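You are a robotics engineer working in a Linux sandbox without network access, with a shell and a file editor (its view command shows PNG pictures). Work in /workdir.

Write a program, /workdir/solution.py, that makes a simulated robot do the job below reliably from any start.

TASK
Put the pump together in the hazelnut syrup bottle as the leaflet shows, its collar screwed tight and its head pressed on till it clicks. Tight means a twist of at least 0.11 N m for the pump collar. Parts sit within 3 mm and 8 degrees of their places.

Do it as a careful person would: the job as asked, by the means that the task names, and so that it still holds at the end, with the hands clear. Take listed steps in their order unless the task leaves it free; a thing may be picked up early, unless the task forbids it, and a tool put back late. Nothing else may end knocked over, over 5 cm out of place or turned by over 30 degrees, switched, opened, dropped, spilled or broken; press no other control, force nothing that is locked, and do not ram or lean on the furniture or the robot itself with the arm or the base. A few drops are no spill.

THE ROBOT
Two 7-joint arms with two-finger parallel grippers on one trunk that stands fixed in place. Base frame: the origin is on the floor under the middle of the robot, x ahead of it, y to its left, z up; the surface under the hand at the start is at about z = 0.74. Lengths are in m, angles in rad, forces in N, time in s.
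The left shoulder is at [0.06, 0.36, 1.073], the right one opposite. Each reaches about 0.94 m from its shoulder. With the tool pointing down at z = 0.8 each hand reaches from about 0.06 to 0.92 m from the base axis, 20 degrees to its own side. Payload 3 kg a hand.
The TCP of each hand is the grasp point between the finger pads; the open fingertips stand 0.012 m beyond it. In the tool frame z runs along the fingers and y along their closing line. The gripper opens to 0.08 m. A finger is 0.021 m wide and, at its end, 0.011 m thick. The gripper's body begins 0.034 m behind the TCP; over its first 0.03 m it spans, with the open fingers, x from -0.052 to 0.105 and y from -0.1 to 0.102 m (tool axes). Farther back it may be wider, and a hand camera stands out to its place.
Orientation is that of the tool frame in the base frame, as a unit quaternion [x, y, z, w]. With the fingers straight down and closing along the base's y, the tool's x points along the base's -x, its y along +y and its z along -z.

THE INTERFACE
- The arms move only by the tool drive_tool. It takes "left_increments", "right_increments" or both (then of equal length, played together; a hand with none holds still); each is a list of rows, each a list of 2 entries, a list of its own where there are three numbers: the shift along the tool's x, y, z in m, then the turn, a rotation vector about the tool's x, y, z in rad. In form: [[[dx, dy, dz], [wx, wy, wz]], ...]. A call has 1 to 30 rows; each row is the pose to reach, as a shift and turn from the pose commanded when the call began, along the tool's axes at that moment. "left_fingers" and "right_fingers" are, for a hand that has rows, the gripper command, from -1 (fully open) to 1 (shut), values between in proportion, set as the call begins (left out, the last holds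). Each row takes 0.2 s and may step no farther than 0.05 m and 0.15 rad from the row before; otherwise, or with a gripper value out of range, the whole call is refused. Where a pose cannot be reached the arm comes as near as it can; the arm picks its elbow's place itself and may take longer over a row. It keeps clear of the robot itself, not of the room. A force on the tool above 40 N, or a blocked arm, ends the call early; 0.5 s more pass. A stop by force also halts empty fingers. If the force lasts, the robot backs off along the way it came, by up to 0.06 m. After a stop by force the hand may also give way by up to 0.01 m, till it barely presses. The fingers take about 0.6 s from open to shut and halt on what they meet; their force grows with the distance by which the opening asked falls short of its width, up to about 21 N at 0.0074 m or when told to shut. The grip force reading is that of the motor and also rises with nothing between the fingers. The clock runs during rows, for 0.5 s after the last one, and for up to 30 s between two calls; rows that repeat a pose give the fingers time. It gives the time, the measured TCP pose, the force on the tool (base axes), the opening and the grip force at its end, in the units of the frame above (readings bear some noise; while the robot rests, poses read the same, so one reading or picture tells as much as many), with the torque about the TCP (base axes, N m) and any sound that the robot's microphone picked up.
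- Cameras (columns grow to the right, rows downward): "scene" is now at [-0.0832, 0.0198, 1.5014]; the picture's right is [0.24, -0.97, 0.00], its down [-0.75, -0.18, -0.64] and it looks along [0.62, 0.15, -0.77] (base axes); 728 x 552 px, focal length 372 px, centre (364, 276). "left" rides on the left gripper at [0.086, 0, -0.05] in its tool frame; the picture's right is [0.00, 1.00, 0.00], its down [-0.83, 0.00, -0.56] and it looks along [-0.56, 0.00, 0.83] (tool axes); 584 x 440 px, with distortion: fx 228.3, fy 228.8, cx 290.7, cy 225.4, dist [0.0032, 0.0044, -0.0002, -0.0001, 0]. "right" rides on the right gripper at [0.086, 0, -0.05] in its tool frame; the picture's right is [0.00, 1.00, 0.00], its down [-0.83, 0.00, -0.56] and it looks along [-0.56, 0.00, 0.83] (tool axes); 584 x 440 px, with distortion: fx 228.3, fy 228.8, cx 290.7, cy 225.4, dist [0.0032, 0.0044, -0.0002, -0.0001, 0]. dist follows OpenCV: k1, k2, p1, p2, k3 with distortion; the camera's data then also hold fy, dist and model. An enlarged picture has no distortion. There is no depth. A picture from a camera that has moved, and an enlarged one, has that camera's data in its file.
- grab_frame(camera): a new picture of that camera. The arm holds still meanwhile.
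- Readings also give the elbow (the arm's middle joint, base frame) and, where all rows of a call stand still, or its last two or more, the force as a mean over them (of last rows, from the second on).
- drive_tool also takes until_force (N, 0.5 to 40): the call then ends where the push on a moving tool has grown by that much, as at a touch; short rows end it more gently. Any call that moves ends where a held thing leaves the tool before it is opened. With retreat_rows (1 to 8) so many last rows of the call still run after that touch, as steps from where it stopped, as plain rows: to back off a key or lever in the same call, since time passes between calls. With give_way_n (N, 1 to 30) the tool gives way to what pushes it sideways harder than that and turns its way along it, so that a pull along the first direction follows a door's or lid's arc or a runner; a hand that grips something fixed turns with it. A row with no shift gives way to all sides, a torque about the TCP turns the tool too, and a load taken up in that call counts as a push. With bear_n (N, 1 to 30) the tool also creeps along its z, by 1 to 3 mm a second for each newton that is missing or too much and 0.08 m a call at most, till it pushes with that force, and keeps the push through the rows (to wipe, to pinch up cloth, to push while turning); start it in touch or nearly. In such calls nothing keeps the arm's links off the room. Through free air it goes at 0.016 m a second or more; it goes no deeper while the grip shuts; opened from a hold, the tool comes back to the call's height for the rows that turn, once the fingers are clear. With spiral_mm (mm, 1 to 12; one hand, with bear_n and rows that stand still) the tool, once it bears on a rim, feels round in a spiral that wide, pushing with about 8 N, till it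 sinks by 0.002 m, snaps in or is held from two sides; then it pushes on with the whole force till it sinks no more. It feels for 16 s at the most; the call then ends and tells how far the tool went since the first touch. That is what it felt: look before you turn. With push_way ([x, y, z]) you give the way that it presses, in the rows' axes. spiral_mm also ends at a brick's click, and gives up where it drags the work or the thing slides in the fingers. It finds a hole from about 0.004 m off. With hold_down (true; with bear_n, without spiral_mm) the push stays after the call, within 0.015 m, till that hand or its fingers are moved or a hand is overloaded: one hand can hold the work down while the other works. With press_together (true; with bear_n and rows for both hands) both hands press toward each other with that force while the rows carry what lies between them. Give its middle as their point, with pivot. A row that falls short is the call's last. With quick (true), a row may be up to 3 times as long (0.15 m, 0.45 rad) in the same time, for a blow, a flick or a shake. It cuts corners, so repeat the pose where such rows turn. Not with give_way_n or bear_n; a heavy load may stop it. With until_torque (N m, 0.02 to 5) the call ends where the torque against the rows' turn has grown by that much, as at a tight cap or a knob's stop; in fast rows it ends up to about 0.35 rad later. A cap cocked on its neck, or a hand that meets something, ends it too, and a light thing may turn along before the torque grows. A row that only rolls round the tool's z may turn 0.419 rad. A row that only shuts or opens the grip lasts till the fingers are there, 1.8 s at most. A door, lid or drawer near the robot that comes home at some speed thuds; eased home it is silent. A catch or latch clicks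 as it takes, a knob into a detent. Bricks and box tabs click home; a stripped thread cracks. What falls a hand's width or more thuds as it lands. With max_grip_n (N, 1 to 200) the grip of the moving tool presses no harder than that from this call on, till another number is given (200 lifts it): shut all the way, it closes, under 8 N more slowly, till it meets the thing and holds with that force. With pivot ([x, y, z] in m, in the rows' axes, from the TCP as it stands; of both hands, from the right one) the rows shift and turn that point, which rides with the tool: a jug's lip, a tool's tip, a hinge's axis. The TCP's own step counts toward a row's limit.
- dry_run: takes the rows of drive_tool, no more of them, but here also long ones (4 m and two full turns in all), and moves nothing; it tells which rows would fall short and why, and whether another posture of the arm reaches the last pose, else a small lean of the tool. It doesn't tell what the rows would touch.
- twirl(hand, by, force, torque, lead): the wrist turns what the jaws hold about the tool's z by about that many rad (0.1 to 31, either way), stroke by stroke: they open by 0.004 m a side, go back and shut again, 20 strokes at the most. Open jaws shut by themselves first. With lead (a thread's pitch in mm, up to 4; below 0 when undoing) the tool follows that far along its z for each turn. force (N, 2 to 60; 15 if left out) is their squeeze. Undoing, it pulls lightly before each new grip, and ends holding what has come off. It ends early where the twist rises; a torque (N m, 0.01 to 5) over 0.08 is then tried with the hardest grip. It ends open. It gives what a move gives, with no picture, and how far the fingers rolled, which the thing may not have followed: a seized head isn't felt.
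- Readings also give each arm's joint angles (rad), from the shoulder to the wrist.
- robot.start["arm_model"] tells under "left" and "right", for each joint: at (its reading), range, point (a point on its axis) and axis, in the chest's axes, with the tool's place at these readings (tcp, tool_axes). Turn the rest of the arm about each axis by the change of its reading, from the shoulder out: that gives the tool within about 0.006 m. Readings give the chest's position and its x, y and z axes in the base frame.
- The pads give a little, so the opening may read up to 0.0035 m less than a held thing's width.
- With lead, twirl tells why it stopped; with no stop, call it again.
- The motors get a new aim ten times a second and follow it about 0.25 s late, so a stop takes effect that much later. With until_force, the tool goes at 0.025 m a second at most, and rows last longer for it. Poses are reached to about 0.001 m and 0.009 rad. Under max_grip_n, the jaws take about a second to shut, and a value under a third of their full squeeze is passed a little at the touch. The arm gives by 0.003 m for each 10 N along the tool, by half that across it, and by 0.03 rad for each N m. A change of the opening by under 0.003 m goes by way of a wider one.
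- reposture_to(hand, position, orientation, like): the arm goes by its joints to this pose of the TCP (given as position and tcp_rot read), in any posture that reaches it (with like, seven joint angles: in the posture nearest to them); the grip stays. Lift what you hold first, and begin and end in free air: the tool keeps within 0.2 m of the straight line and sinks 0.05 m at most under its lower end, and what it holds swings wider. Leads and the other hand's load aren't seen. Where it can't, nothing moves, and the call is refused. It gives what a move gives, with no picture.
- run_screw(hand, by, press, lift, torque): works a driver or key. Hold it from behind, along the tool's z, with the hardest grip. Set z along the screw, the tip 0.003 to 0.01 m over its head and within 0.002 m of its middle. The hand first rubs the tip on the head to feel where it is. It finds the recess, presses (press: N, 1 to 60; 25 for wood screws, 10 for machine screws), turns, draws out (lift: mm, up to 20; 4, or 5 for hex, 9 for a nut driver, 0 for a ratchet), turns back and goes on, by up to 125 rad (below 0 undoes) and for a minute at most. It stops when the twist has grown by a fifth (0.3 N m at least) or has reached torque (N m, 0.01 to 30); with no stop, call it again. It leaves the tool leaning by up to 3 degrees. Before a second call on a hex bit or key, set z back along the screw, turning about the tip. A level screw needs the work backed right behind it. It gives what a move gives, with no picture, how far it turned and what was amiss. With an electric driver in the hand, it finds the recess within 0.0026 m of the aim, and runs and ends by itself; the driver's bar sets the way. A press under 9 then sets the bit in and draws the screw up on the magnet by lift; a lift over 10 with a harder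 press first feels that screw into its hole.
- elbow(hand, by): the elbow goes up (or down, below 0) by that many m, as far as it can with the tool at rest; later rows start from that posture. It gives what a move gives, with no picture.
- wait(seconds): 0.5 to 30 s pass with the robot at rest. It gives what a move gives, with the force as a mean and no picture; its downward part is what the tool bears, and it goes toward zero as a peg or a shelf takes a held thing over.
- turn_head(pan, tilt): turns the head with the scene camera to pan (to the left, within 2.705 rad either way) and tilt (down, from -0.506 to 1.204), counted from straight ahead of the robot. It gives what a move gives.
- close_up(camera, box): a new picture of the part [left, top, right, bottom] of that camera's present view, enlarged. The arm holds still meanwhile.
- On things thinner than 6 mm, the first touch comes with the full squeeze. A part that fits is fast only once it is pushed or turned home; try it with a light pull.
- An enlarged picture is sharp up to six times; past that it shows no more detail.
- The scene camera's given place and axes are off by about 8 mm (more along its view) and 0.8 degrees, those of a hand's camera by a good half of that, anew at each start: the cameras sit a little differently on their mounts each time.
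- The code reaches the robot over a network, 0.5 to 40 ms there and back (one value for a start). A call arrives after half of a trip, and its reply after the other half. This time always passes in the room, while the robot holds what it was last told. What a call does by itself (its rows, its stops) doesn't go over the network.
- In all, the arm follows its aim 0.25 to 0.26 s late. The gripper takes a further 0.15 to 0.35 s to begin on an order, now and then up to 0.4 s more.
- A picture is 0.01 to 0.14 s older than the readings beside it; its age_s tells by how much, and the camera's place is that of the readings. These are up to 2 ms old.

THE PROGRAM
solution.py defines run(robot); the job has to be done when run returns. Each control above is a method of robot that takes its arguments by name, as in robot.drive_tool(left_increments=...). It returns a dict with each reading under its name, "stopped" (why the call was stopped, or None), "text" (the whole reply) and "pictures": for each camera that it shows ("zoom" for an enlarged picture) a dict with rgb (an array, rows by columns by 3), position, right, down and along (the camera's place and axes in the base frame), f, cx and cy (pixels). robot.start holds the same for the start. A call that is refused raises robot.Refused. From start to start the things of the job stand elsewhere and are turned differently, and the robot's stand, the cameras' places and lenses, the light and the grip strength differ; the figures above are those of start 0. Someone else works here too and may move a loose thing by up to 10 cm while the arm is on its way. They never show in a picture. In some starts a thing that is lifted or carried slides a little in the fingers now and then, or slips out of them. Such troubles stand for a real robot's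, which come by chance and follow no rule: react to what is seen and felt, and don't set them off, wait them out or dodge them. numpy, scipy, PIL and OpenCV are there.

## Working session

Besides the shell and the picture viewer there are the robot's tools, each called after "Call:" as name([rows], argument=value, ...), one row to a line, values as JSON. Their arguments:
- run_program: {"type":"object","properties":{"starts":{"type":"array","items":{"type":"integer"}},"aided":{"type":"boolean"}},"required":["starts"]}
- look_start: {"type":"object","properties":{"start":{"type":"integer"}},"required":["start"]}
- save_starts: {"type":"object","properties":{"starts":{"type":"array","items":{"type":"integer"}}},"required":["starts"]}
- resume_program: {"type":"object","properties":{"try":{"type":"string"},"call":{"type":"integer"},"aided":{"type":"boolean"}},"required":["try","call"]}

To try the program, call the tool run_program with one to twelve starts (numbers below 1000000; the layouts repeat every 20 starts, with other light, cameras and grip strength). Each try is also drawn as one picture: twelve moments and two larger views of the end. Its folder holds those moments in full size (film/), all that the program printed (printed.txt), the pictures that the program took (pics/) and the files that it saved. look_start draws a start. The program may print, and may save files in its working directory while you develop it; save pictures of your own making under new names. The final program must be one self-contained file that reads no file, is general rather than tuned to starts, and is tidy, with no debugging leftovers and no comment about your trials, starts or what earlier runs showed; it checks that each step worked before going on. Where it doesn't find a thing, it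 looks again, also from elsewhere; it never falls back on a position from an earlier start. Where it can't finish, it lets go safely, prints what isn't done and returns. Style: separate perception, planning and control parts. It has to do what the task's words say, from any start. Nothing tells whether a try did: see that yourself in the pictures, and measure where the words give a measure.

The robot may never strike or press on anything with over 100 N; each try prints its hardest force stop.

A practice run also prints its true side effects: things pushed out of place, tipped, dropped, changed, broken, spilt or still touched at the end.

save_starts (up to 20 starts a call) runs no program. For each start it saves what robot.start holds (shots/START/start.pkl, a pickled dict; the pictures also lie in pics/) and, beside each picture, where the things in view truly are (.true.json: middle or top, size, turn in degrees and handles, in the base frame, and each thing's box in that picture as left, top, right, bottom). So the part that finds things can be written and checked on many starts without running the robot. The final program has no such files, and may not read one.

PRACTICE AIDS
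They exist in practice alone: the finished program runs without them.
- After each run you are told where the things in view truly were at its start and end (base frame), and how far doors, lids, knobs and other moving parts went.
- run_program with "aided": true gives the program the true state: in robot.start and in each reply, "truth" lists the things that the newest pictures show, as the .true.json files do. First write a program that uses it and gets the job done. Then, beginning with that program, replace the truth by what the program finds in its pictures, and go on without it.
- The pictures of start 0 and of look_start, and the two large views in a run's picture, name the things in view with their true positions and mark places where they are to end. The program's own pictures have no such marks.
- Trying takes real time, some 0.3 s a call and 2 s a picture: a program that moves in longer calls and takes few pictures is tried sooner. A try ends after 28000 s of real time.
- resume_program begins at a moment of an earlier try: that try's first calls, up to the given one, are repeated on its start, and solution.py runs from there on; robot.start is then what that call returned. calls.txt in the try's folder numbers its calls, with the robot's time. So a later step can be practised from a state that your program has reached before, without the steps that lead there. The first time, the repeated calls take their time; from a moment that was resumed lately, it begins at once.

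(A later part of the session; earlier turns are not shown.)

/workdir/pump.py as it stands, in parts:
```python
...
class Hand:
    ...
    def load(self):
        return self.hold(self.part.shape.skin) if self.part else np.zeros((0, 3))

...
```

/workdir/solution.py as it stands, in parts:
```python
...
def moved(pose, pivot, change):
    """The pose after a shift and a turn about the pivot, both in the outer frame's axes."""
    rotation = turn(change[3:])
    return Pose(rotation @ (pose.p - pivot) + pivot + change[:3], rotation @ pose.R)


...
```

```bash
cd /workdir && cp -r src src_bak5 && cp solution.py solution_054.py && ls runs/054_start251 runs/054_start251/film; ls runs/054_start251/pics | grep -v json | tr '\n' ' '; awk '$1>=135 && $1<=300 {printf "%s:%s:%s ", $1,$2,substr($4,1,5)}' runs/054_start251/calls.txt
```

```text
runs/054_start251:
calls.txt
film
film.png
pics
printed.txt
solution.py

runs/054_start251/film:
00_0s.png
01_30s.png
02_66s.png
03_102s.png
04_128s.png
05_171s.png
06_217s.png
07_278s.png
08_346s.png
09_439s.png
10_547s.png
11_673s.png
000_left.png 000_right.png 000_scene.png 006_zoom.png 007_zoom.png 010_zoom.png 011_zoom.png 012_left.png 016_zoom.png 017_zoom.png 020_zoom.png 021_zoom.png 022_right.png 026_left.png 027_right.png 028_zoom.png 029_zoom.png 030_zoom.png 031_zoom.png 032_zoom.png 033_zoom.png 034_zoom.png 035_zoom.png 036_zoom.png 038_zoom.png 039_zoom.png 041_zoom.png 042_zoom.png 044_zoom.png 045_zoom.png 046_zoom.png 047_zoom.png 048_zoom.png 049_zoom.png 051_zoom.png 052_zoom.png 053_zoom.png 055_zoom.png 056_zoom.png 058_zoom.png 059_zoom.png 061_zoom.png 062_zoom.png 063_zoom.png 067_right.png 071_zoom.png 074_zoom.png 089_zoom.png 090_zoom.png 112_zoom.png 113_zoom.png 116_right.png 117_zoom.png 119_right.png 120_zoom.png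 121_zoom.png 124_right.png 127_zoom.png 128_zoom.png 132_zoom.png 146_zoom.png 147_zoom.png 148_zoom.png 167_zoom.png 169_right.png 172_zoom.png 173_zoom.png 177_zoom.png 201_left.png 202_right.png 203_zoom.png 204_zoom.png 205_zoom.png 206_zoom.png 207_zoom.png 208_zoom.png 211_right.png 212_zoom.png 215_right.png 216_zoom.png 217_zoom.png 220_right.png 223_zoom.png 224_zoom.png 227_zoom.png 240_zoom.png 252_left.png 253_right.png 254_zoom.png 255_zoom.png 256_zoom.png 257_zoom.png 258_zoom.png 259_zoom.png 262_right.png 266_zoom.png 269_zoom.png 292_left.png 293_right.png 294_zoom.png 295_zoom.png 296_zoom.png 297_zoom.png 298_zoom.png 299_zoom.png 303_right.png 306_zoom.png 309_zoom.png 320_zoom.png 321_zoom.png 322_zoom.png 338_zoom.png 339_zoom.png 342_right.png 345_zoom.png 346_zoom.png 349_zoom.png 363_zoom.png 364_zoom.png 365_zoom.png 386_zoom.png 387_zoom.png 389_zoom.png 390_zoom.png 394_zoom.png 408_zoom.png 425_zoom.png 441_zoom.png 461_zoom.png 462_zoom.png 465_zoom.png 467_zoom.png 469_zoom.png 471_right.png 474_zoom.png 477_zoom.png 492_zoom.png 493_zoom.png 494_zoom.png 514_zoom.png 515_zoom.png 519_zoom.png 522_zoom.png 524_zoom.png 525_zoom.png 526_zoom.png 527_zoom.png 135:195.9:drive 136:197.8:drive 137:198.7:drive 138:199.4:drive 139:200.3:drive 140:201.5:drive 141:202.6:drive 142:203.3:drive 143:204.5:drive 144:204.6:close 145:208.6:drive 146:208.6:grab_ 147:209.9:drive 148:210.6:drive 149:210.6:close 150:211.0:close 151:211.8:drive 152:216.7:drive 153:216.7:close 154:217.5:drive 155:218.2:drive 156:218.9:drive 157:219.7:drive 158:220.4:drive 159:221.1:drive 160:222.7:drive 161:223.8:drive 162:225.1:drive 163:225.8:drive 164:227.7:drive 165:230.1:drive 166:231.2:drive 167:232.5:drive 168:233.2:drive 169:233.9:drive 170:234.7:drive 171:237.0:drive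 172:238.3:drive 173:239.1:drive 174:242.7:drive 175:242.7:grab_ 176:242.7:grab_ 177:242.7:close 178:243.3:close 179:243.5:close 180:243.6:close 181:243.8:close 182:244.0:close 183:249.6:drive 184:252.5:drive 185:252.5:grab_ 186:252.5:close 187:256.5:drive 188:256.6:grab_ 189:256.6:close 190:256.6:close 191:277.9:drive 192:277.9:grab_ 193:279.6:drive 194:280.4:drive 195:280.4:close 196:280.9:close 197:281.7:drive 198:287.8:drive 199:287.8:close 200:288.7:drive 201:289.4:drive 202:290.1:drive 203:290.9:drive 204:291.6:drive 205:292.3:drive 206:293.9:drive 207:295.0:drive 208:296.1:drive 209:296.8:drive 210:298.5:drive 211:298.6:close 212:302.4:drive 213:303.5:drive 214:304.4:drive 215:305.2:drive 216:305.9:drive 217:306.6:drive 218:309.8:drive 219:311.3:drive 220:312.0:drive 221:315.6:drive 222:315.6:grab_ 223:315.6:grab_ 224:315.7:close 225:316.3:close 226:316.5:close 227:316.6:close 228:317.0:close 229:317.1:close 230:322.4:drive 231:325.3:drive 232:325.3:grab_ 233:327.0:drive 234:327.8:drive 235:327.8:close 236:328.6:drive 237:334.7:drive 238:334.7:close 239:335.5:drive 240:336.2:drive 241:337.0:drive 242:337.7:drive 243:338.4:drive 244:339.1:drive 245:340.7:drive 246:341.8:drive 247:343.1:drive 248:343.8:drive 249:345.6:drive 250:346.6:drive 251:347.8:drive 252:348.9:drive 253:349.6:drive 254:351.9:drive 255:352.6:drive 256:355.6:drive 257:356.9:drive 258:357.7:drive 259:361.2:drive 260:361.2:grab_ 261:361.3:grab_ 262:361.3:close 263:362.0:close 264:362.2:close 265:362.4:close 266:362.6:close 267:362.8:close 268:368.8:drive 269:372.1:drive 270:372.1:grab_ 271:373.6:drive 272:374.4:drive 273:374.4:close 274:375.2:drive 275:379.9:drive 276:379.9:close 277:380.7:drive 278:381.5:drive 279:382.2:drive 280:383.8:drive 281:385.1:drive 282:386.2:drive 283:386.9:drive 284:388.6:drive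 285:392.1:drive 286:392.1:close 287:392.5:close 288:392.7:close 289:393.6:drive 290:394.9:drive 291:395.6:drive 292:396.4:drive 293:397.1:drive 294:397.8:drive 295:399.3:drive 296:400.0:drive 297:402.2:drive 298:403.1:drive 299:403.8:drive 300:404.5:drive 
```

View /workdir/runs/054_start251/film.png

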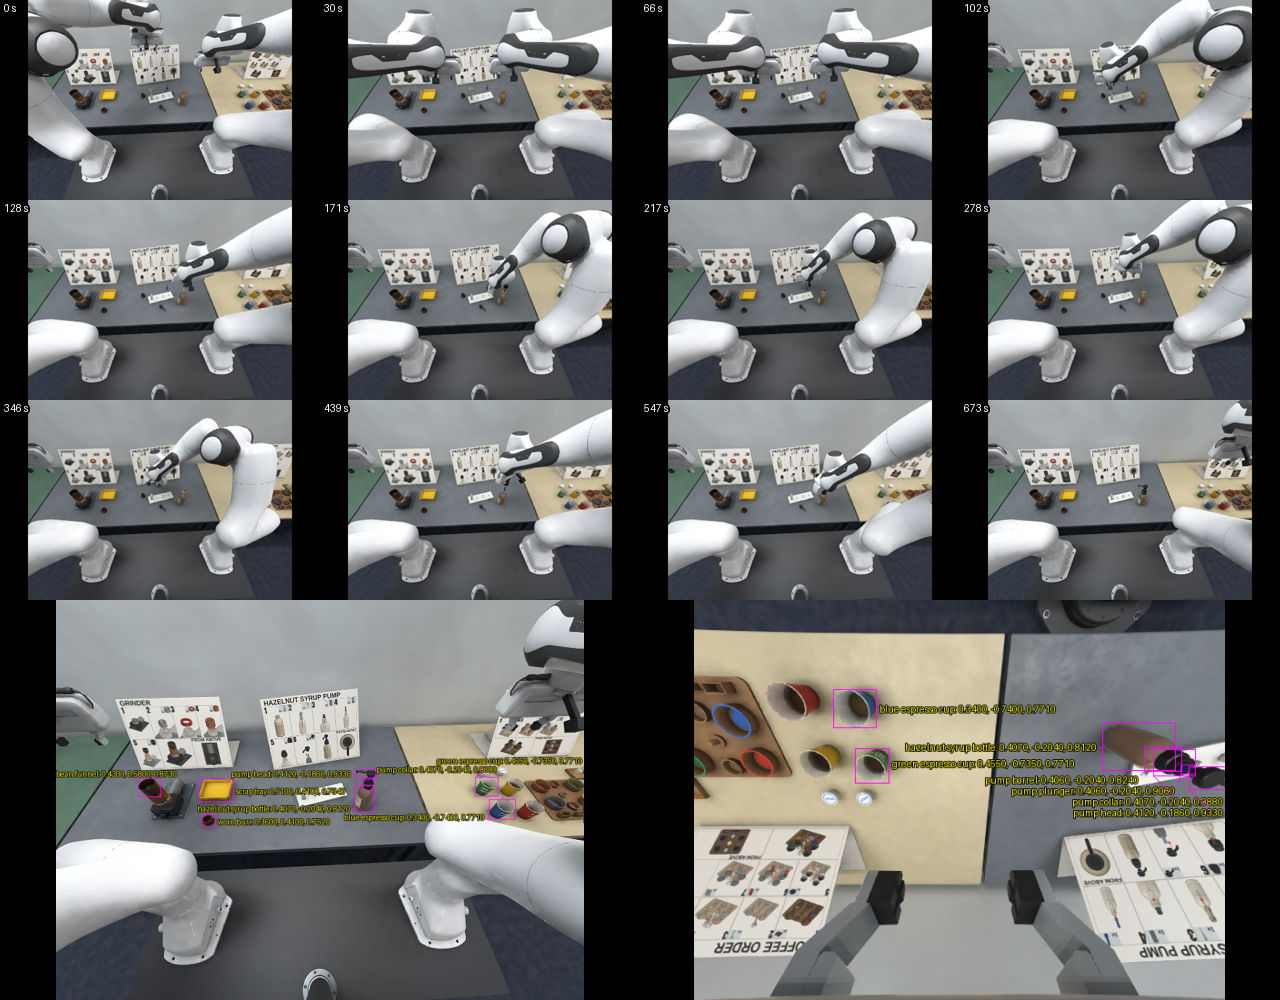

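```bash
cd /workdir && python3 - <<'E'
import cv2,numpy as np,json
names=['167','172','173','177','212','216','223','224','227','240','266','269','306','309','320','321']
ims=[]
for n in names:
    im=cv2.imread('runs/054_start251/pics/%s_zoom.png'%n)[::-1,::-1].copy(); im=cv2.resize(im,(390,294))
    j=json.load(open('runs/054_start251/pics/%s_zoom.json'%n))
    cv2.putText(im,n,(5,20),0,0.7,(0,255,255),2); ims.append(im)
    print(n,np.round(j['position'],3),np.round(j['along'],2))
cv2.imwrite('pics/m.jpg',np.vstack([np.hstack(ims[i:i+4]) for i in range(0,16,4)]))
E
```

```text
167 [ 0.399 -0.216  0.997] [ 0.28  0.49 -0.83]
172 [ 0.476 -0.103  0.985] [ 0.56 -0.   -0.83]
173 [ 0.476 -0.103  0.985] [ 0.56 -0.   -0.83]
177 [ 0.474 -0.102  0.877] [ 0.56 -0.   -0.83]
212 [0.446 0.072 1.011] [ 0.28 -0.49 -0.83]
216 [ 0.372 -0.18   1.009] [ 0.49  0.28 -0.82]
223 [ 0.463 -0.066  0.985] [ 0.53 -0.18 -0.83]
224 [ 0.463 -0.066  0.985] [ 0.53 -0.18 -0.83]
227 [ 0.464 -0.065  0.844] [ 0.53 -0.17 -0.83]
240 [ 0.466 -0.066  0.877] [ 0.53 -0.17 -0.83]
266 [0.494 0.052 0.982] [ 0.43 -0.37 -0.83]
269 [0.494 0.054 0.843] [ 0.43 -0.36 -0.83]
306 [ 0.519 -0.034  0.98 ] [ 0.56 -0.   -0.83]
309 [ 0.512 -0.036  0.876] [ 0.56 -0.   -0.83]
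320 [ 0.322 -0.206  1.022] [ 0.57  0.   -0.82]
321 [ 0.322 -0.206  1.022] [ 0.57  0.   -0.82]
```

View /workdir/pics/m.jpg

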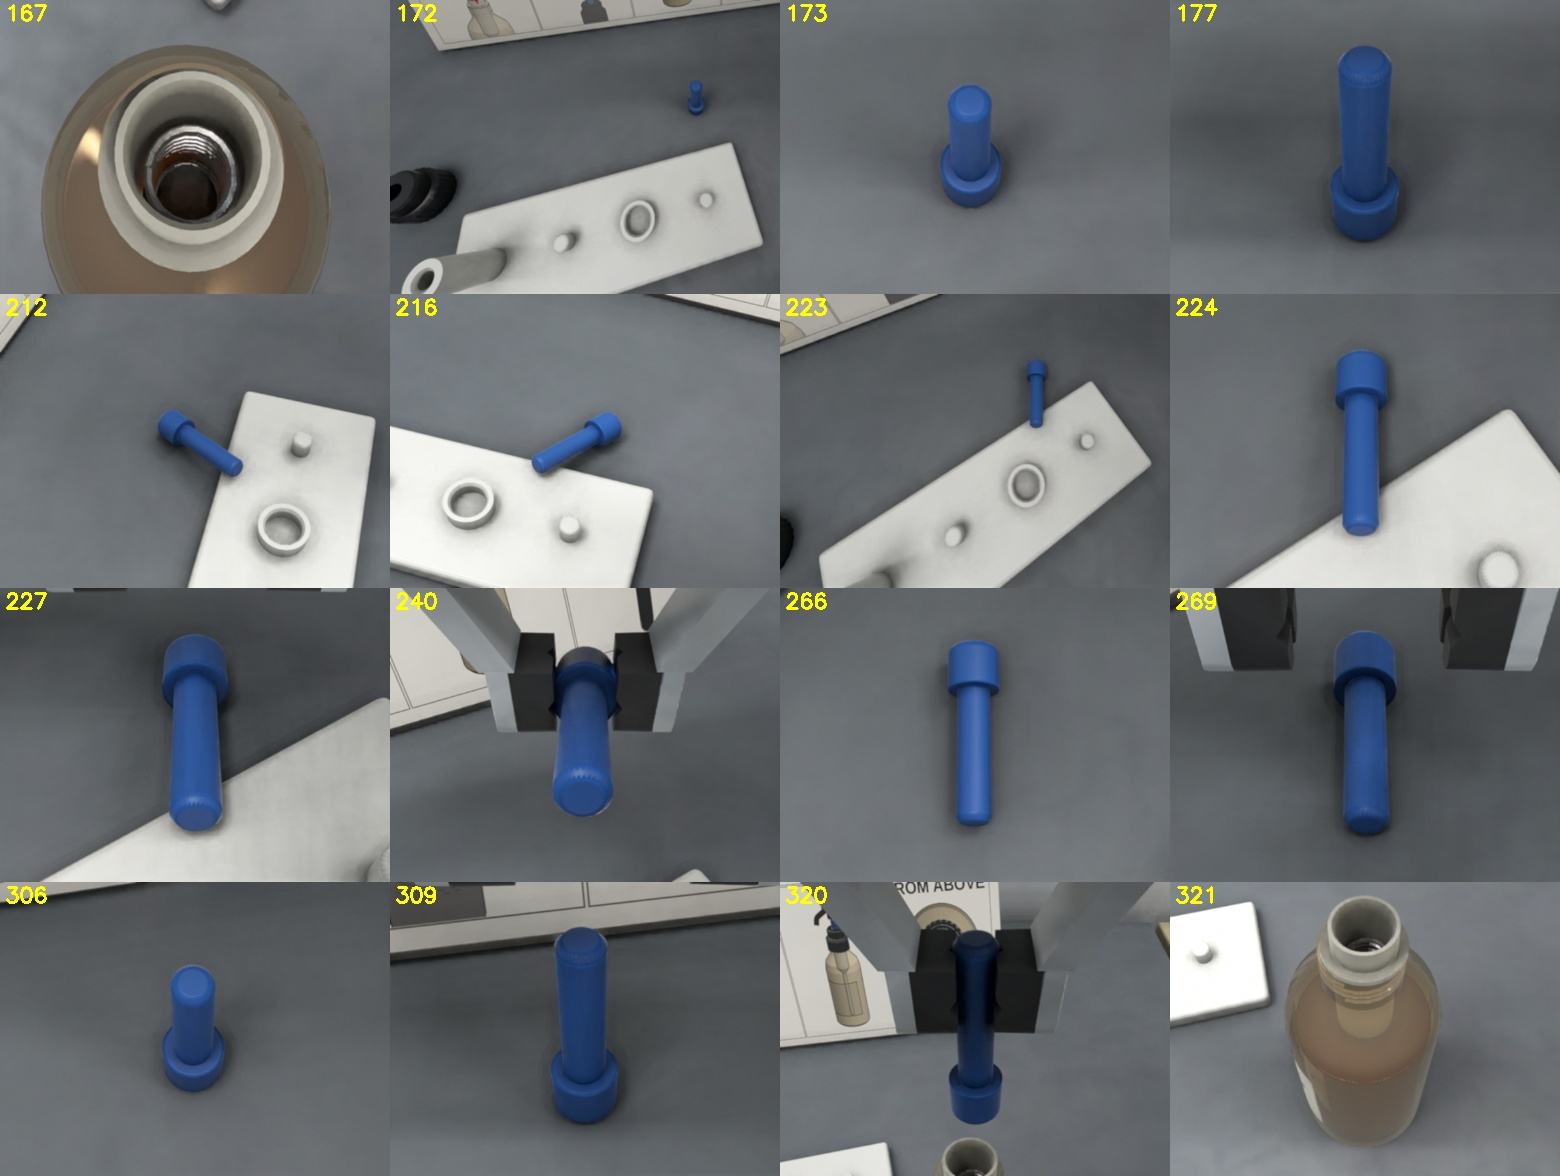

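Call:
run_program(starts=[260,261,262,263,264,265,266,267,268,269])

```text
start 260: the program ran to its end; ended at 520 s after 389 calls; force stops 0; side effects: none; picture: runs/055_start260/film.png
truly, at the start (base frame, m): hazelnut syrup bottle middle [0.44, -0.026, 0.812], turned -110.0 degrees; pump barrel middle [0.571, 0.306, 0.825], turned -70.0 degrees; pump spring middle [0.616, -0.034, 0.758], turned 75.0 degrees; pump plunger middle [0.512, 0.003, 0.767], turned -142.0 degrees; pump collar middle [0.439, 0.089, 0.756], turned 132.0 degrees; pump head middle [0.711, 0.25, 0.753], turned 1.0 degrees; pump leaflet middle [0.864, 0.014, 0.873], turned -92.0 degrees; drying stand middle [0.597, 0.233, 0.773], turned -70.0 degrees; green espresso cup middle [0.605, -0.535, 0.771], turned -110.0 degrees
truly, at the end (base frame, m): hazelnut syrup bottle middle [0.441, -0.026, 0.812], turned -107.0 degrees; pump barrel middle [0.441, -0.026, 0.824], turned -67.0 degrees; pump plunger middle [0.441, -0.026, 0.906], turned -149.0 degrees; pump collar middle [0.441, -0.026, 0.887], turned 134.0 degrees; pump head middle [0.423, -0.02, 0.933], turned -108.0 degrees; blue espresso cup middle [0.49, -0.54, 0.771], turned -85.0 degrees; red espresso cup middle [0.48, -0.65, 0.771], turned -78.0 degrees; worn burr middle [0.51, 0.61, 0.752], turned -70.0 degrees
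Done: find the things
Done: put in the barrel
Done: put in the spring
Done: put in the plunger
Done: put on the collar
Done: screw the collar tight
Done: find the label
Done: press on the head
Done: line up the spout
The pump is put together.

start 261: the program ran to its end; ended at 580 s after 435 calls; force stops 0; side effects: none; picture: runs/055_start261/film.png
truly, at the start (base frame, m): hazelnut syrup bottle middle [0.318, -0.104, 0.812], turned 59.0 degrees; pump barrel middle [0.361, 0.18, 0.825], turned -88.0 degrees; pump spring middle [0.539, 0.111, 0.758], turned 110.0 degrees; pump plunger middle [0.285, 0.172, 0.747], turned 93.0 degrees; pump collar middle [0.487, -0.14, 0.756], turned 113.0 degrees; pump head middle [0.274, -0.042, 0.753], turned 122.0 degrees; green espresso cup middle [0.455, -0.585, 0.771], turned -110.0 degrees; milk portion middle [0.55, -0.635, 0.753], turned -60.0 degrees; drying stand middle [0.364, 0.102, 0.773], turned -88.0 degrees; blue espresso cup middle [0.34, -0.59, 0.771], turned -85.0 degrees; yellow espresso cup middle [0.445, -0.695, 0.771], turned -65.0 degrees; pump leaflet middle [0.805, -0.039, 0.873], turned -90.0 degrees
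truly, at the end (base frame, m): hazelnut syrup bottle middle [0.316, -0.112, 0.812], turned 64.0 degrees; pump barrel middle [0.316, -0.111, 0.824], turned -89.0 degrees; pump spring middle [0.316, -0.112, 0.861], turned 123.0 degrees; pump plunger middle [0.316, -0.111, 0.906], turned 110.0 degrees; pump collar middle [0.316, -0.112, 0.888], turned 134.0 degrees; pump head middle [0.333, -0.12, 0.933], turned 64.0 degrees; bean funnel middle [0.43, 0.73, 0.873], turned -90.0 degrees; blue espresso cup middle [0.34, -0.59, 0.771], turned -85.0 degrees; green espresso cup middle [0.455, -0.585, 0.771], turned -110.0 degrees; worn burr middle [0.36, 0.56, 0.752], turned -70.0 degrees; red espresso cup middle [0.33, -0.7, 0.771], turned -78.0 degrees; yellow espresso cup middle [0.445, -0.695, 0.771], turned -65.0 degrees; scrap tray middle [0.51, 0.56, 0.754], turned -90.0 degrees; milk portion middle [0.55, -0.635, 0.753], turned -60.0 degrees
Done: find the things
Could not put in the barrel yet: the left hand was stopped: stopped in row 7 (left hand): the held thing left the tool; the commanded pose is now the measured one
Done: put in the barrel
Done: put in the spring
Done: put in the plunger
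Done: put on the collar
Done: screw the collar tight
Done: find the label
Done: press on the head
Done: line up the spout
The pump is put together.

start 262: the program ran to its end; ended at 478 s after 350 calls; force stops 0; side effects: none; picture: runs/055_start262/film.png
truly, at the start (base frame, m): hazelnut syrup bottle middle [0.58, -0.185, 0.812], turned -25.0 degrees; pump barrel middle [0.646, 0.206, 0.825], turned -91.0 degrees; pump spring middle [0.531, 0.186, 0.758], turned -109.0 degrees; pump plunger middle [0.69, 0.269, 0.767], turned -15.0 degrees; pump collar middle [0.567, -0.099, 0.756], turned -93.0 degrees; pump head middle [0.572, 0.254, 0.753], turned 60.0 degrees; drying stand middle [0.644, 0.128, 0.773], turned -91.0 degrees; pump leaflet middle [0.854, 0.027, 0.873], turned -85.0 degrees
truly, at the end (base frame, m): hazelnut syrup bottle middle [0.579, -0.183, 0.812], turned -27.0 degrees; pump barrel middle [0.578, -0.183, 0.824], turned -93.0 degrees; pump plunger middle [0.578, -0.184, 0.906], turned -15.0 degrees; pump collar middle [0.579, -0.183, 0.887], turned -100.0 degrees; pump head middle [0.568, -0.201, 0.933], turned -29.0 degrees; bean funnel middle [0.58, 0.73, 0.873], turned -90.0 degrees; blue espresso cup middle [0.49, -0.59, 0.771], turned -85.0 degrees; worn burr middle [0.51, 0.56, 0.752], turned -70.0 degrees; red espresso cup middle [0.48, -0.7, 0.771], turned -78.0 degrees
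Done: find the things
Done: put in the barrel
Done: put in the spring
Done: put in the plunger
Done: put on the collar
Done: screw the collar tight
Done: find the label
Done: press on the head
Done: line up the spout
The pump is put together.

start 263: the program ran to its end; ended at 467 s after 359 calls; force stops 0; side effects: none; picture: runs/055_start263/film.png
truly, at the start (base frame, m): hazelnut syrup bottle middle [0.504, -0.141, 0.812], turned 47.0 degrees; pump barrel middle [0.449, 0.127, 0.825], turned -101.0 degrees; pump spring middle [0.339, -0.033, 0.758], turned 17.0 degrees; pump plunger middle [0.333, -0.139, 0.767], turned 126.0 degrees; pump collar middle [0.531, 0.092, 0.756], turned -128.0 degrees; pump head middle [0.558, -0.013, 0.753], turned 125.0 degrees; pump leaflet middle [0.726, -0.165, 0.873], turned -88.0 degrees; drying stand middle [0.435, 0.051, 0.773], turned -101.0 degrees
truly, at the end (base frame, m): hazelnut syrup bottle middle [0.502, -0.143, 0.812], turned 46.0 degrees; pump barrel middle [0.502, -0.143, 0.824], turned -86.0 degrees; pump spring middle [0.503, -0.143, 0.861], turned 17.0 degrees; pump plunger middle [0.503, -0.143, 0.906], turned 123.0 degrees; pump collar middle [0.502, -0.143, 0.887], turned -132.0 degrees; pump head middle [0.518, -0.157, 0.932], turned 46.0 degrees; bean funnel middle [0.43, 0.63, 0.873], turned -90.0 degrees; worn burr middle [0.36, 0.46, 0.752], turned -70.0 degrees; blue espresso cup middle [0.34, -0.69, 0.771], turned -85.0 degrees; green espresso cup middle [0.455, -0.685, 0.771], turned -110.0 degrees; scrap tray middle [0.51, 0.46, 0.754], turned -90.0 degrees
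Done: find the things
Done: put in the barrel
Done: put in the spring
Done: put in the plunger
Done: put on the collar
Done: screw the collar tight
Done: find the label
Done: press on the head
Done: line up the spout
The pump is put together.

start 264: the program ran to its end; ended at 598 s after 430 calls; force stops 0; side effects: none; picture: runs/055_start264/film.png
truly, at the start (base frame, m): hazelnut syrup bottle middle [0.455, -0.155, 0.812], turned 175.0 degrees; pump barrel middle [0.53, 0.108, 0.825], turned -90.0 degrees; pump spring middle [0.483, 0.008, 0.758], turned -4.0 degrees; pump plunger middle [0.325, 0.026, 0.767], turned 144.0 degrees; pump collar middle [0.334, -0.096, 0.756], turned 15.0 degrees; pump head middle [0.621, 0.049, 0.753], turned 111.0 degrees; drying stand middle [0.53, 0.03, 0.773], turned -90.0 degrees; pump leaflet middle [0.818, -0.071, 0.873], turned -91.0 degrees; green espresso cup middle [0.505, -0.685, 0.771], turned -110.0 degrees
truly, at the end (base frame, m): hazelnut syrup bottle middle [0.451, -0.158, 0.812], turned 179.0 degrees; pump barrel middle [0.451, -0.158, 0.824], turned -87.0 degrees; pump plunger middle [0.45, -0.158, 0.906], turned -176.0 degrees; pump collar middle [0.451, -0.158, 0.888], turned 22.0 degrees; pump head middle [0.451, -0.138, 0.933], turned 180.0 degrees; bean funnel middle [0.48, 0.63, 0.873], turned -90.0 degrees; worn burr middle [0.41, 0.46, 0.752], turned -70.0 degrees; blue espresso cup middle [0.39, -0.69, 0.771], turned -85.0 degrees; green espresso cup middle [0.505, -0.685, 0.771], turned -110.0 degrees
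Done: find the things
Done: put in the barrel
Done: put in the spring
Done: put in the plunger
Done: put on the collar
Done: screw the collar tight
Done: find the label
Could not press on the head yet: the right hand was stopped: stopped in row 16 (right hand): the held thing left the tool; the commanded pose is now the measured one
Done: press on the head
Done: line up the spout
The pump is put together.

start 265: the program ran to its end; ended at 458 s after 351 calls; force stops 0; side effects: none; picture: runs/055_start265/film.png
truly, at the start (base frame, m): hazelnut syrup bottle middle [0.487, 0.125, 0.812], turned -175.0 degrees; pump barrel middle [0.593, 0.218, 0.825], turned -91.0 degrees; pump spring middle [0.66, 0.042, 0.758], turned -27.0 degrees; pump plunger middle [0.443, -0.031, 0.767], turned 4.0 degrees; pump collar middle [0.463, 0.209, 0.756], turned 60.0 degrees; pump head middle [0.653, 0.157, 0.753], turned -25.0 degrees; drying stand middle [0.593, 0.14, 0.773], turned -91.0 degrees; worn burr middle [0.46, 0.56, 0.752], turned -70.0 degrees; scrap tray middle [0.61, 0.56, 0.754], turned -90.0 degrees; pump leaflet middle [0.873, -0.03, 0.873], turned -82.0 degrees; bean funnel middle [0.53, 0.73, 0.873], turned -90.0 degrees
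truly, at the end (base frame, m): hazelnut syrup bottle middle [0.485, 0.126, 0.812], turned -173.0 degrees; pump barrel middle [0.485, 0.126, 0.824], turned -85.0 degrees; pump plunger middle [0.485, 0.127, 0.906], turned 10.0 degrees; pump collar middle [0.485, 0.126, 0.887], turned 62.0 degrees; pump head middle [0.483, 0.146, 0.932], turned -174.0 degrees; bean funnel middle [0.53, 0.73, 0.873], turned -90.0 degrees; blue espresso cup middle [0.44, -0.59, 0.771], turned -85.0 degrees; worn burr middle [0.46, 0.56, 0.752], turned -70.0 degrees; red espresso cup middle [0.43, -0.7, 0.771], turned -78.0 degrees; green espresso cup middle [0.555, -0.585, 0.771], turned -110.0 degrees
Done: find the things
Done: put in the barrel
Done: put in the spring
Done: put in the plunger
Done: put on the collar
Done: screw the collar tight
Done: find the label
Done: press on the head
Done: line up the spout
The pump is put together.

start 266: the program ran to its end; ended at 449 s after 344 calls; force stops 0; side effects: none; picture: runs/055_start266/film.png
truly, at the start (base frame, m): hazelnut syrup bottle middle [0.391, -0.079, 0.812], turned 172.0 degrees; pump barrel middle [0.585, 0.035, 0.825], turned -101.0 degrees; pump spring middle [0.311, 0.162, 0.758], turned 168.0 degrees; pump plunger middle [0.476, -0.15, 0.767], turned -31.0 degrees; pump collar middle [0.452, 0.203, 0.756], turned -46.0 degrees; pump head middle [0.299, 0.079, 0.753], turned 178.0 degrees; scrap tray middle [0.51, 0.51, 0.754], turned -90.0 degrees; drying stand middle [0.57, -0.042, 0.773], turned -101.0 degrees; pump leaflet middle [0.782, -0.027, 0.873], turned -92.0 degrees; worn burr middle [0.36, 0.51, 0.752], turned -70.0 degrees
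truly, at the end (base frame, m): hazelnut syrup bottle middle [0.391, -0.08, 0.812], turned 179.0 degrees; pump barrel middle [0.391, -0.08, 0.824], turned -96.0 degrees; pump plunger middle [0.391, -0.079, 0.906], turned -26.0 degrees; pump collar middle [0.391, -0.08, 0.888], turned -53.0 degrees; pump head middle [0.391, -0.06, 0.933], turned 177.0 degrees; bean funnel middle [0.43, 0.68, 0.873], turned -90.0 degrees; blue espresso cup middle [0.34, -0.64, 0.771], turned -85.0 degrees; worn burr middle [0.36, 0.51, 0.752], turned -70.0 degrees; green espresso cup middle [0.455, -0.635, 0.771], turned -110.0 degrees; scrap tray middle [0.51, 0.51, 0.754], turned -90.0 degrees; red espresso cup middle [0.33, -0.75, 0.771], turned -78.0 degrees; yellow espresso cup middle [0.445, -0.745, 0.771], turned -65.0 degrees
Done: find the things
Done: put in the barrel
Done: put in the spring
Done: put in the plunger
Done: put on the collar
Done: screw the collar tight
Done: find the label
Done: press on the head
Done: line up the spout
The pump is put together.

start 267: the program ran to its end; ended at 456 s after 349 calls; force stops 0; side effects: none; picture: runs/055_start267/film.png
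truly, at the start (base frame, m): hazelnut syrup bottle middle [0.5, -0.182, 0.812], turned 170.0 degrees; pump barrel middle [0.544, 0.064, 0.825], turned -57.0 degrees; pump spring middle [0.4, 0.038, 0.758], turned 72.0 degrees; pump plunger middle [0.459, 0.099, 0.767], turned 1.0 degrees; pump collar middle [0.45, 0.007, 0.756], turned 24.0 degrees; pump head middle [0.635, -0.021, 0.765], turned -139.0 degrees; drying stand middle [0.587, -0.001, 0.773], turned -57.0 degrees
truly, at the end (base frame, m): hazelnut syrup bottle middle [0.496, -0.184, 0.812], turned 173.0 degrees; pump barrel middle [0.496, -0.184, 0.824], turned -55.0 degrees; pump spring middle [0.496, -0.185, 0.861], turned 75.0 degrees; pump plunger middle [0.496, -0.184, 0.906], turned 6.0 degrees; pump collar middle [0.496, -0.184, 0.888], turned 31.0 degrees; pump head middle [0.498, -0.165, 0.933], turned 174.0 degrees; bean funnel middle [0.53, 0.63, 0.873], turned -90.0 degrees; blue espresso cup middle [0.44, -0.69, 0.771], turned -85.0 degrees; worn burr middle [0.46, 0.46, 0.752], turned -70.0 degrees
Done: find the things
Done: put in the barrel
Done: put in the spring
Done: put in the plunger
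Done: put on the collar
Done: screw the collar tight
Done: find the label
Done: press on the head
Done: line up the spout
The pump is put together.

start 268: the program ran to its end; ended at 447 s after 359 calls; force stops 0; side effects: none; picture: runs/055_start268/film.png
truly, at the start (base frame, m): hazelnut syrup bottle middle [0.531, -0.113, 0.812], turned -32.0 degrees; pump barrel middle [0.588, 0.153, 0.825], turned -98.0 degrees; pump spring middle [0.624, 0.231, 0.758], turned -178.0 degrees; pump plunger middle [0.41, 0.067, 0.767], turned 11.0 degrees; pump collar middle [0.398, 0.248, 0.756], turned -177.0 degrees; pump head middle [0.422, 0.142, 0.753], turned -40.0 degrees; pump leaflet middle [0.826, -0.077, 0.873], turned -86.0 degrees; drying stand middle [0.577, 0.075, 0.773], turned -98.0 degrees
truly, at the end (base frame, m): hazelnut syrup bottle middle [0.531, -0.111, 0.812], turned -32.0 degrees; pump barrel middle [0.531, -0.111, 0.824], turned -89.0 degrees; pump plunger middle [0.531, -0.111, 0.906], turned 16.0 degrees; pump collar middle [0.531, -0.111, 0.887], turned -177.0 degrees; pump head middle [0.522, -0.128, 0.933], turned -29.0 degrees; bean funnel middle [0.53, 0.68, 0.873], turned -90.0 degrees; blue espresso cup middle [0.44, -0.64, 0.771], turned -85.0 degrees; worn burr middle [0.46, 0.51, 0.752], turned -70.0 degrees; red espresso cup middle [0.43, -0.75, 0.771], turned -78.0 degrees; green espresso cup middle [0.555, -0.635, 0.771], turned -110.0 degrees
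Done: find the things
Done: put in the barrel
Done: put in the spring
Done: put in the plunger
Done: put on the collar
Done: screw the collar tight
Done: find the label
Done: press on the head
Done: line up the spout
The pump is put together.

start 269: the program ran to its end; ended at 507 s after 370 calls; force stops 0; side effects: none; picture: runs/055_start269/film.png
truly, at the start (base frame, m): hazelnut syrup bottle middle [0.524, -0.117, 0.812], turned 17.0 degrees; pump barrel middle [0.591, 0.128, 0.825], turned -83.0 degrees; pump spring middle [0.657, 0.033, 0.747], turned -83.0 degrees; pump plunger middle [0.672, 0.19, 0.767], turned -136.0 degrees; pump collar middle [0.539, 0.256, 0.756], turned 123.0 degrees; pump head middle [0.645, -0.123, 0.753], turned 161.0 degrees; drying stand middle [0.6, 0.051, 0.773], turned -83.0 degrees; pump leaflet middle [0.836, 0.069, 0.873], turned -96.0 degrees; scrap tray middle [0.61, 0.51, 0.754], turned -90.0 degrees; worn burr middle [0.46, 0.51, 0.752], turned -70.0 degrees
truly, at the end (base frame, m): hazelnut syrup bottle middle [0.524, -0.119, 0.812], turned 21.0 degrees; pump barrel middle [0.524, -0.119, 0.824], turned -81.0 degrees; pump plunger middle [0.524, -0.119, 0.906], turned -132.0 degrees; pump collar middle [0.524, -0.119, 0.888], turned 131.0 degrees; pump head middle [0.532, -0.137, 0.933], turned 22.0 degrees; bean funnel middle [0.53, 0.68, 0.873], turned -90.0 degrees; blue espresso cup middle [0.44, -0.64, 0.771], turned -85.0 degrees; worn burr middle [0.46, 0.51, 0.752], turned -70.0 degrees; red espresso cup middle [0.43, -0.75, 0.771], turned -78.0 degrees; green espresso cup middle [0.555, -0.635, 0.771], turned -110.0 degrees
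Done: find the things
Done: put in the barrel
Done: put in the spring
Done: put in the plunger
Done: put on the collar
Done: screw the collar tight
Done: find the label
Done: press on the head
Done: line up the spout
The pump is put together.
```

```bash
cd /workdir && md5sum solution.py runs/054_start250/solution.py runs/055_start269/solution.py && python3 -c "import solution" && awk 'length>120' solution.py | wc -l && echo "--- file access / leftovers:" && grep -nE "open\(|pickle|imread|imwrite|truth|TODO|debug|trial|start [0-9]|layout" solution.py; echo "--- comments:"; grep -n "#" solution.py | grep -v "====" | cut -c1-150
python3 - <<'E'
import math
# start: bottle x,y,turn | barrel x,y | plunger x,y | collar x,y,z | head x,y,z,turn | bottle at start x,y,turn
D={250:(302,-67,24, 302,-67, 302,-67, 302,-67,888, 310,-85,933,24, 304,-64,19),
251:(407,-204,163, 406,-204, 406,-204, 407,-204,888, 412,-186,933,162, 409,-203,158),
252:(493,-206,-3, 493,-206, 493,-206, 493,-206,888, 492,-225,934,-3, 495,-206,-6),
253:(371,-3,-173, 371,-3, 371,-3, 371,-3,887, 369,17,934,-173, 375,-4,-174),
254:(454,-220,-88, 454,-219, 455,-219, 454,-220,888, 435,-220,933,-87, 456,-218,-93),
255:(532,-98,155, 531,-98, 532,-98, 532,-98,887, 540,-81,933,154, 533,-100,147),
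256:(445,-134,108, 445,-134, 445,-134, 445,-134,887, 463,-128,933,108, 446,-130,107),
257:(488,-124,-18, 488,-124, 488,-124, 488,-124,887, 482,-143,933,-18, 493,-122,-18),
258:(607,-261,-131, 606,-262, 607,-261, 607,-261,888, 592,-249,933,-130, 610,-260,-135),
259:(397,-98,60, 396,-98, 396,-98, 397,-98,888, 413,-108,933,59, 400,-96,53),
260:(441,-26,-107, 441,-26, 441,-26, 441,-26,887, 423,-20,933,-108, 440,-26,-110),
261:(316,-112,64, 316,-111, 316,-111, 316,-112,888, 333,-120,933,64, 318,-104,59),
262:(579,-183,-27, 578,-183, 578,-184, 579,-183,887, 568,-201,933,-29, 580,-185,-25),
263:(502,-143,46, 502,-143, 503,-143, 502,-143,887, 518,-157,932,46, 504,-141,47),
264:(451,-158,179, 451,-158, 450,-158, 451,-158,888, 451,-138,933,180, 455,-155,175),
265:(485,126,-173, 485,126, 485,127, 485,126,887, 483,146,932,-174, 487,125,-175),
266:(391,-80,179, 391,-80, 391,-79, 391,-80,888, 391,-60,933,177, 391,-79,172),
267:(496,-184,173, 496,-184, 496,-184, 496,-184,888, 498,-165,933,174, 500,-182,170),
268:(531,-111,-32, 531,-111, 531,-111, 531,-111,887, 522,-128,933,-29, 531,-113,-32),
269:(524,-119,21, 524,-119, 524,-119, 524,-119,888, 532,-137,933,22, 524,-117,17)}
w=lambda a:(a+180)%360-180
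print('start barrel plunger collar head(mm) spout(deg) | bottle moved(mm) turned(deg)')
for s,(bx,by,bt,ax,ay,px,py,cx,cy,cz,hx,hy,hz,ht,sx,sy,st) in D.items():
    a=math.radians(bt-90); ex,ey=bx+19.5*math.cos(a),by+19.5*math.sin(a)
    print(s,*('%.1f'%v for v in (math.hypot(ax-bx,ay-by),math.hypot(px-bx,py-by),math.hypot(cx-bx,cy-by),math.hypot(hx-ex,hy-ey,hz-933))),w(ht-bt),'| %.1f'%math.hypot(bx-sx,by-sy),w(bt-st))
E
```

```text
c8f5b3392a668deeef87ec0445d5ebfd  solution.py
c8f5b3392a668deeef87ec0445d5ebfd  runs/054_start250/solution.py
c8f5b3392a668deeef87ec0445d5ebfd  runs/055_start269/solution.py
0
--- file access / leftovers:
--- comments:
28:# Geometry
107:# Models of the things
260:STAND_PEGS = ((0.050, 0.006, 0.026), (0.102, 0.0125, 0.020), (0.154, 0.006, 0.022))  # Place, radius and height.
265:SWAY_RADIUS = 0.035  # The pump rocks about the collar's bore, this far below the head's middle.
302:# Perception: pictures, and fitting shapes to their edges
305:# Straight edges of the finger on the tool's +y side, in mm from the middle of its pad; the pad's come first.
559:# Perception: finding things on the table
823:# Perception: what is known of the things, kept up to date through the hands' cameras
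1051:# Planning: stances, the arms' reach, obstacles, routes and grasps
1057:PLANNING_MARGIN, DRIVING_MARGIN = 0.13, 0.05  # How far the joints keep from their limits.
1108:# Cuts through a finger: the place along the tool's z, the half width and the thickness.
1118:# Balls by their distance from the wrist toward the other arm and toward the elbow, and their radius.
1204:        self.limits[3, 0] = 0.55  # The elbow stays bent.
1434:# Planning: which hand does what
1438:BOTTLE_LEEWAY = 0.04  # How far from its place the bottle may be stood.
1581:# Control: the hands and their cameras
1795:# The job
1802:WINDING_OPENING = 0.052  # The fingers stand this far apart while they go round the collar.
1817:        self.released = None  # The part that was let go over the bottle and has not been looked at since.
1818:        self.spout = None  # The heading that the spout is to have.
1819:        self.shifted = np.zeros(3)  # How far the bottle has been moved out of the way.
1858:    # Moving about and looking
1918:    # Taking a part
2060:    # Putting a part in
2172:    # Screwing the collar down
start barrel plunger collar head(mm) spout(deg) | bottle moved(mm) turned(deg)
250 0.0 0.0 0.0 0.2 0 | 3.6 5
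251 1.0 1.0 0.0 1.0 -1 | 2.2 5
252 0.0 0.0 0.0 1.1 0 | 2.0 3
253 0.0 0.0 0.0 1.2 0 | 4.1 1
254 1.0 1.4 0.0 0.8 1 | 2.8 5
255 1.0 0.0 0.0 0.7 -1 | 2.2 8
256 0.0 0.0 0.0 0.5 0 | 4.1 1
257 0.0 0.0 0.0 0.5 0 | 5.4 0
258 1.4 0.0 0.0 0.8 1 | 3.2 4
259 1.0 1.0 0.0 0.9 -1 | 3.6 7
260 0.0 0.0 0.0 0.7 -1 | 1.0 3
261 1.0 1.0 0.0 0.8 0 | 8.2 5
262 1.0 1.4 0.0 2.2 -2 | 2.2 -2
263 0.0 1.0 0.0 2.3 0 | 2.8 -1
264 0.0 1.0 0.0 0.6 1 | 5.0 4
265 0.0 1.0 0.0 1.2 -1 | 2.2 2
266 0.0 1.0 0.0 0.6 -2 | 1.0 7
267 0.0 0.0 0.0 0.5 1 | 4.5 3
268 0.0 0.0 0.0 1.4 3 | 2.0 0
269 0.0 0.0 0.0 1.0 1 | 2.0 4
```

```bash
cd /workdir && python3 - <<'E'
import cv2,numpy as np,glob
ims=[]
for s in range(260,270):
    f=sorted(glob.glob('runs/055_start%d/pics/*_zoom.png'%s))[-1]
    im=cv2.resize(cv2.imread(f)[::-1,::-1].copy(),(310,234)); cv2.putText(im,str(s),(5,20),0,0.7,(0,255,255),2); ims.append(im)
cv2.imwrite('pics/ends.jpg',np.vstack([np.hstack(ims[:5]),np.hstack(ims[5:])]))
E
```

```text
(no output)
```

View /workdir/pics/ends.jpg

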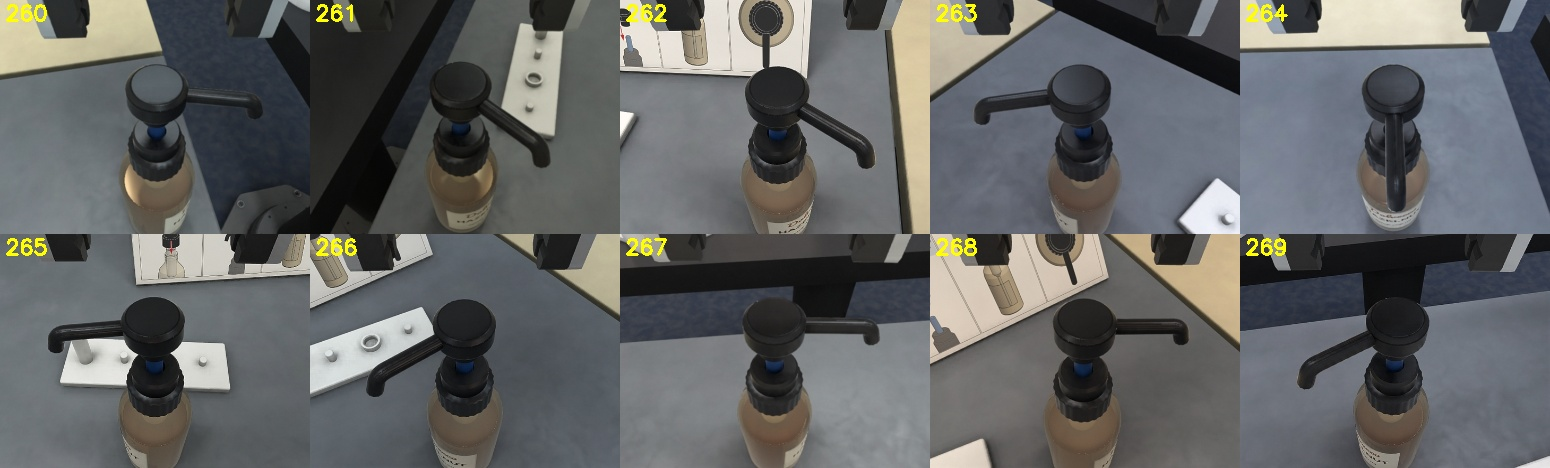

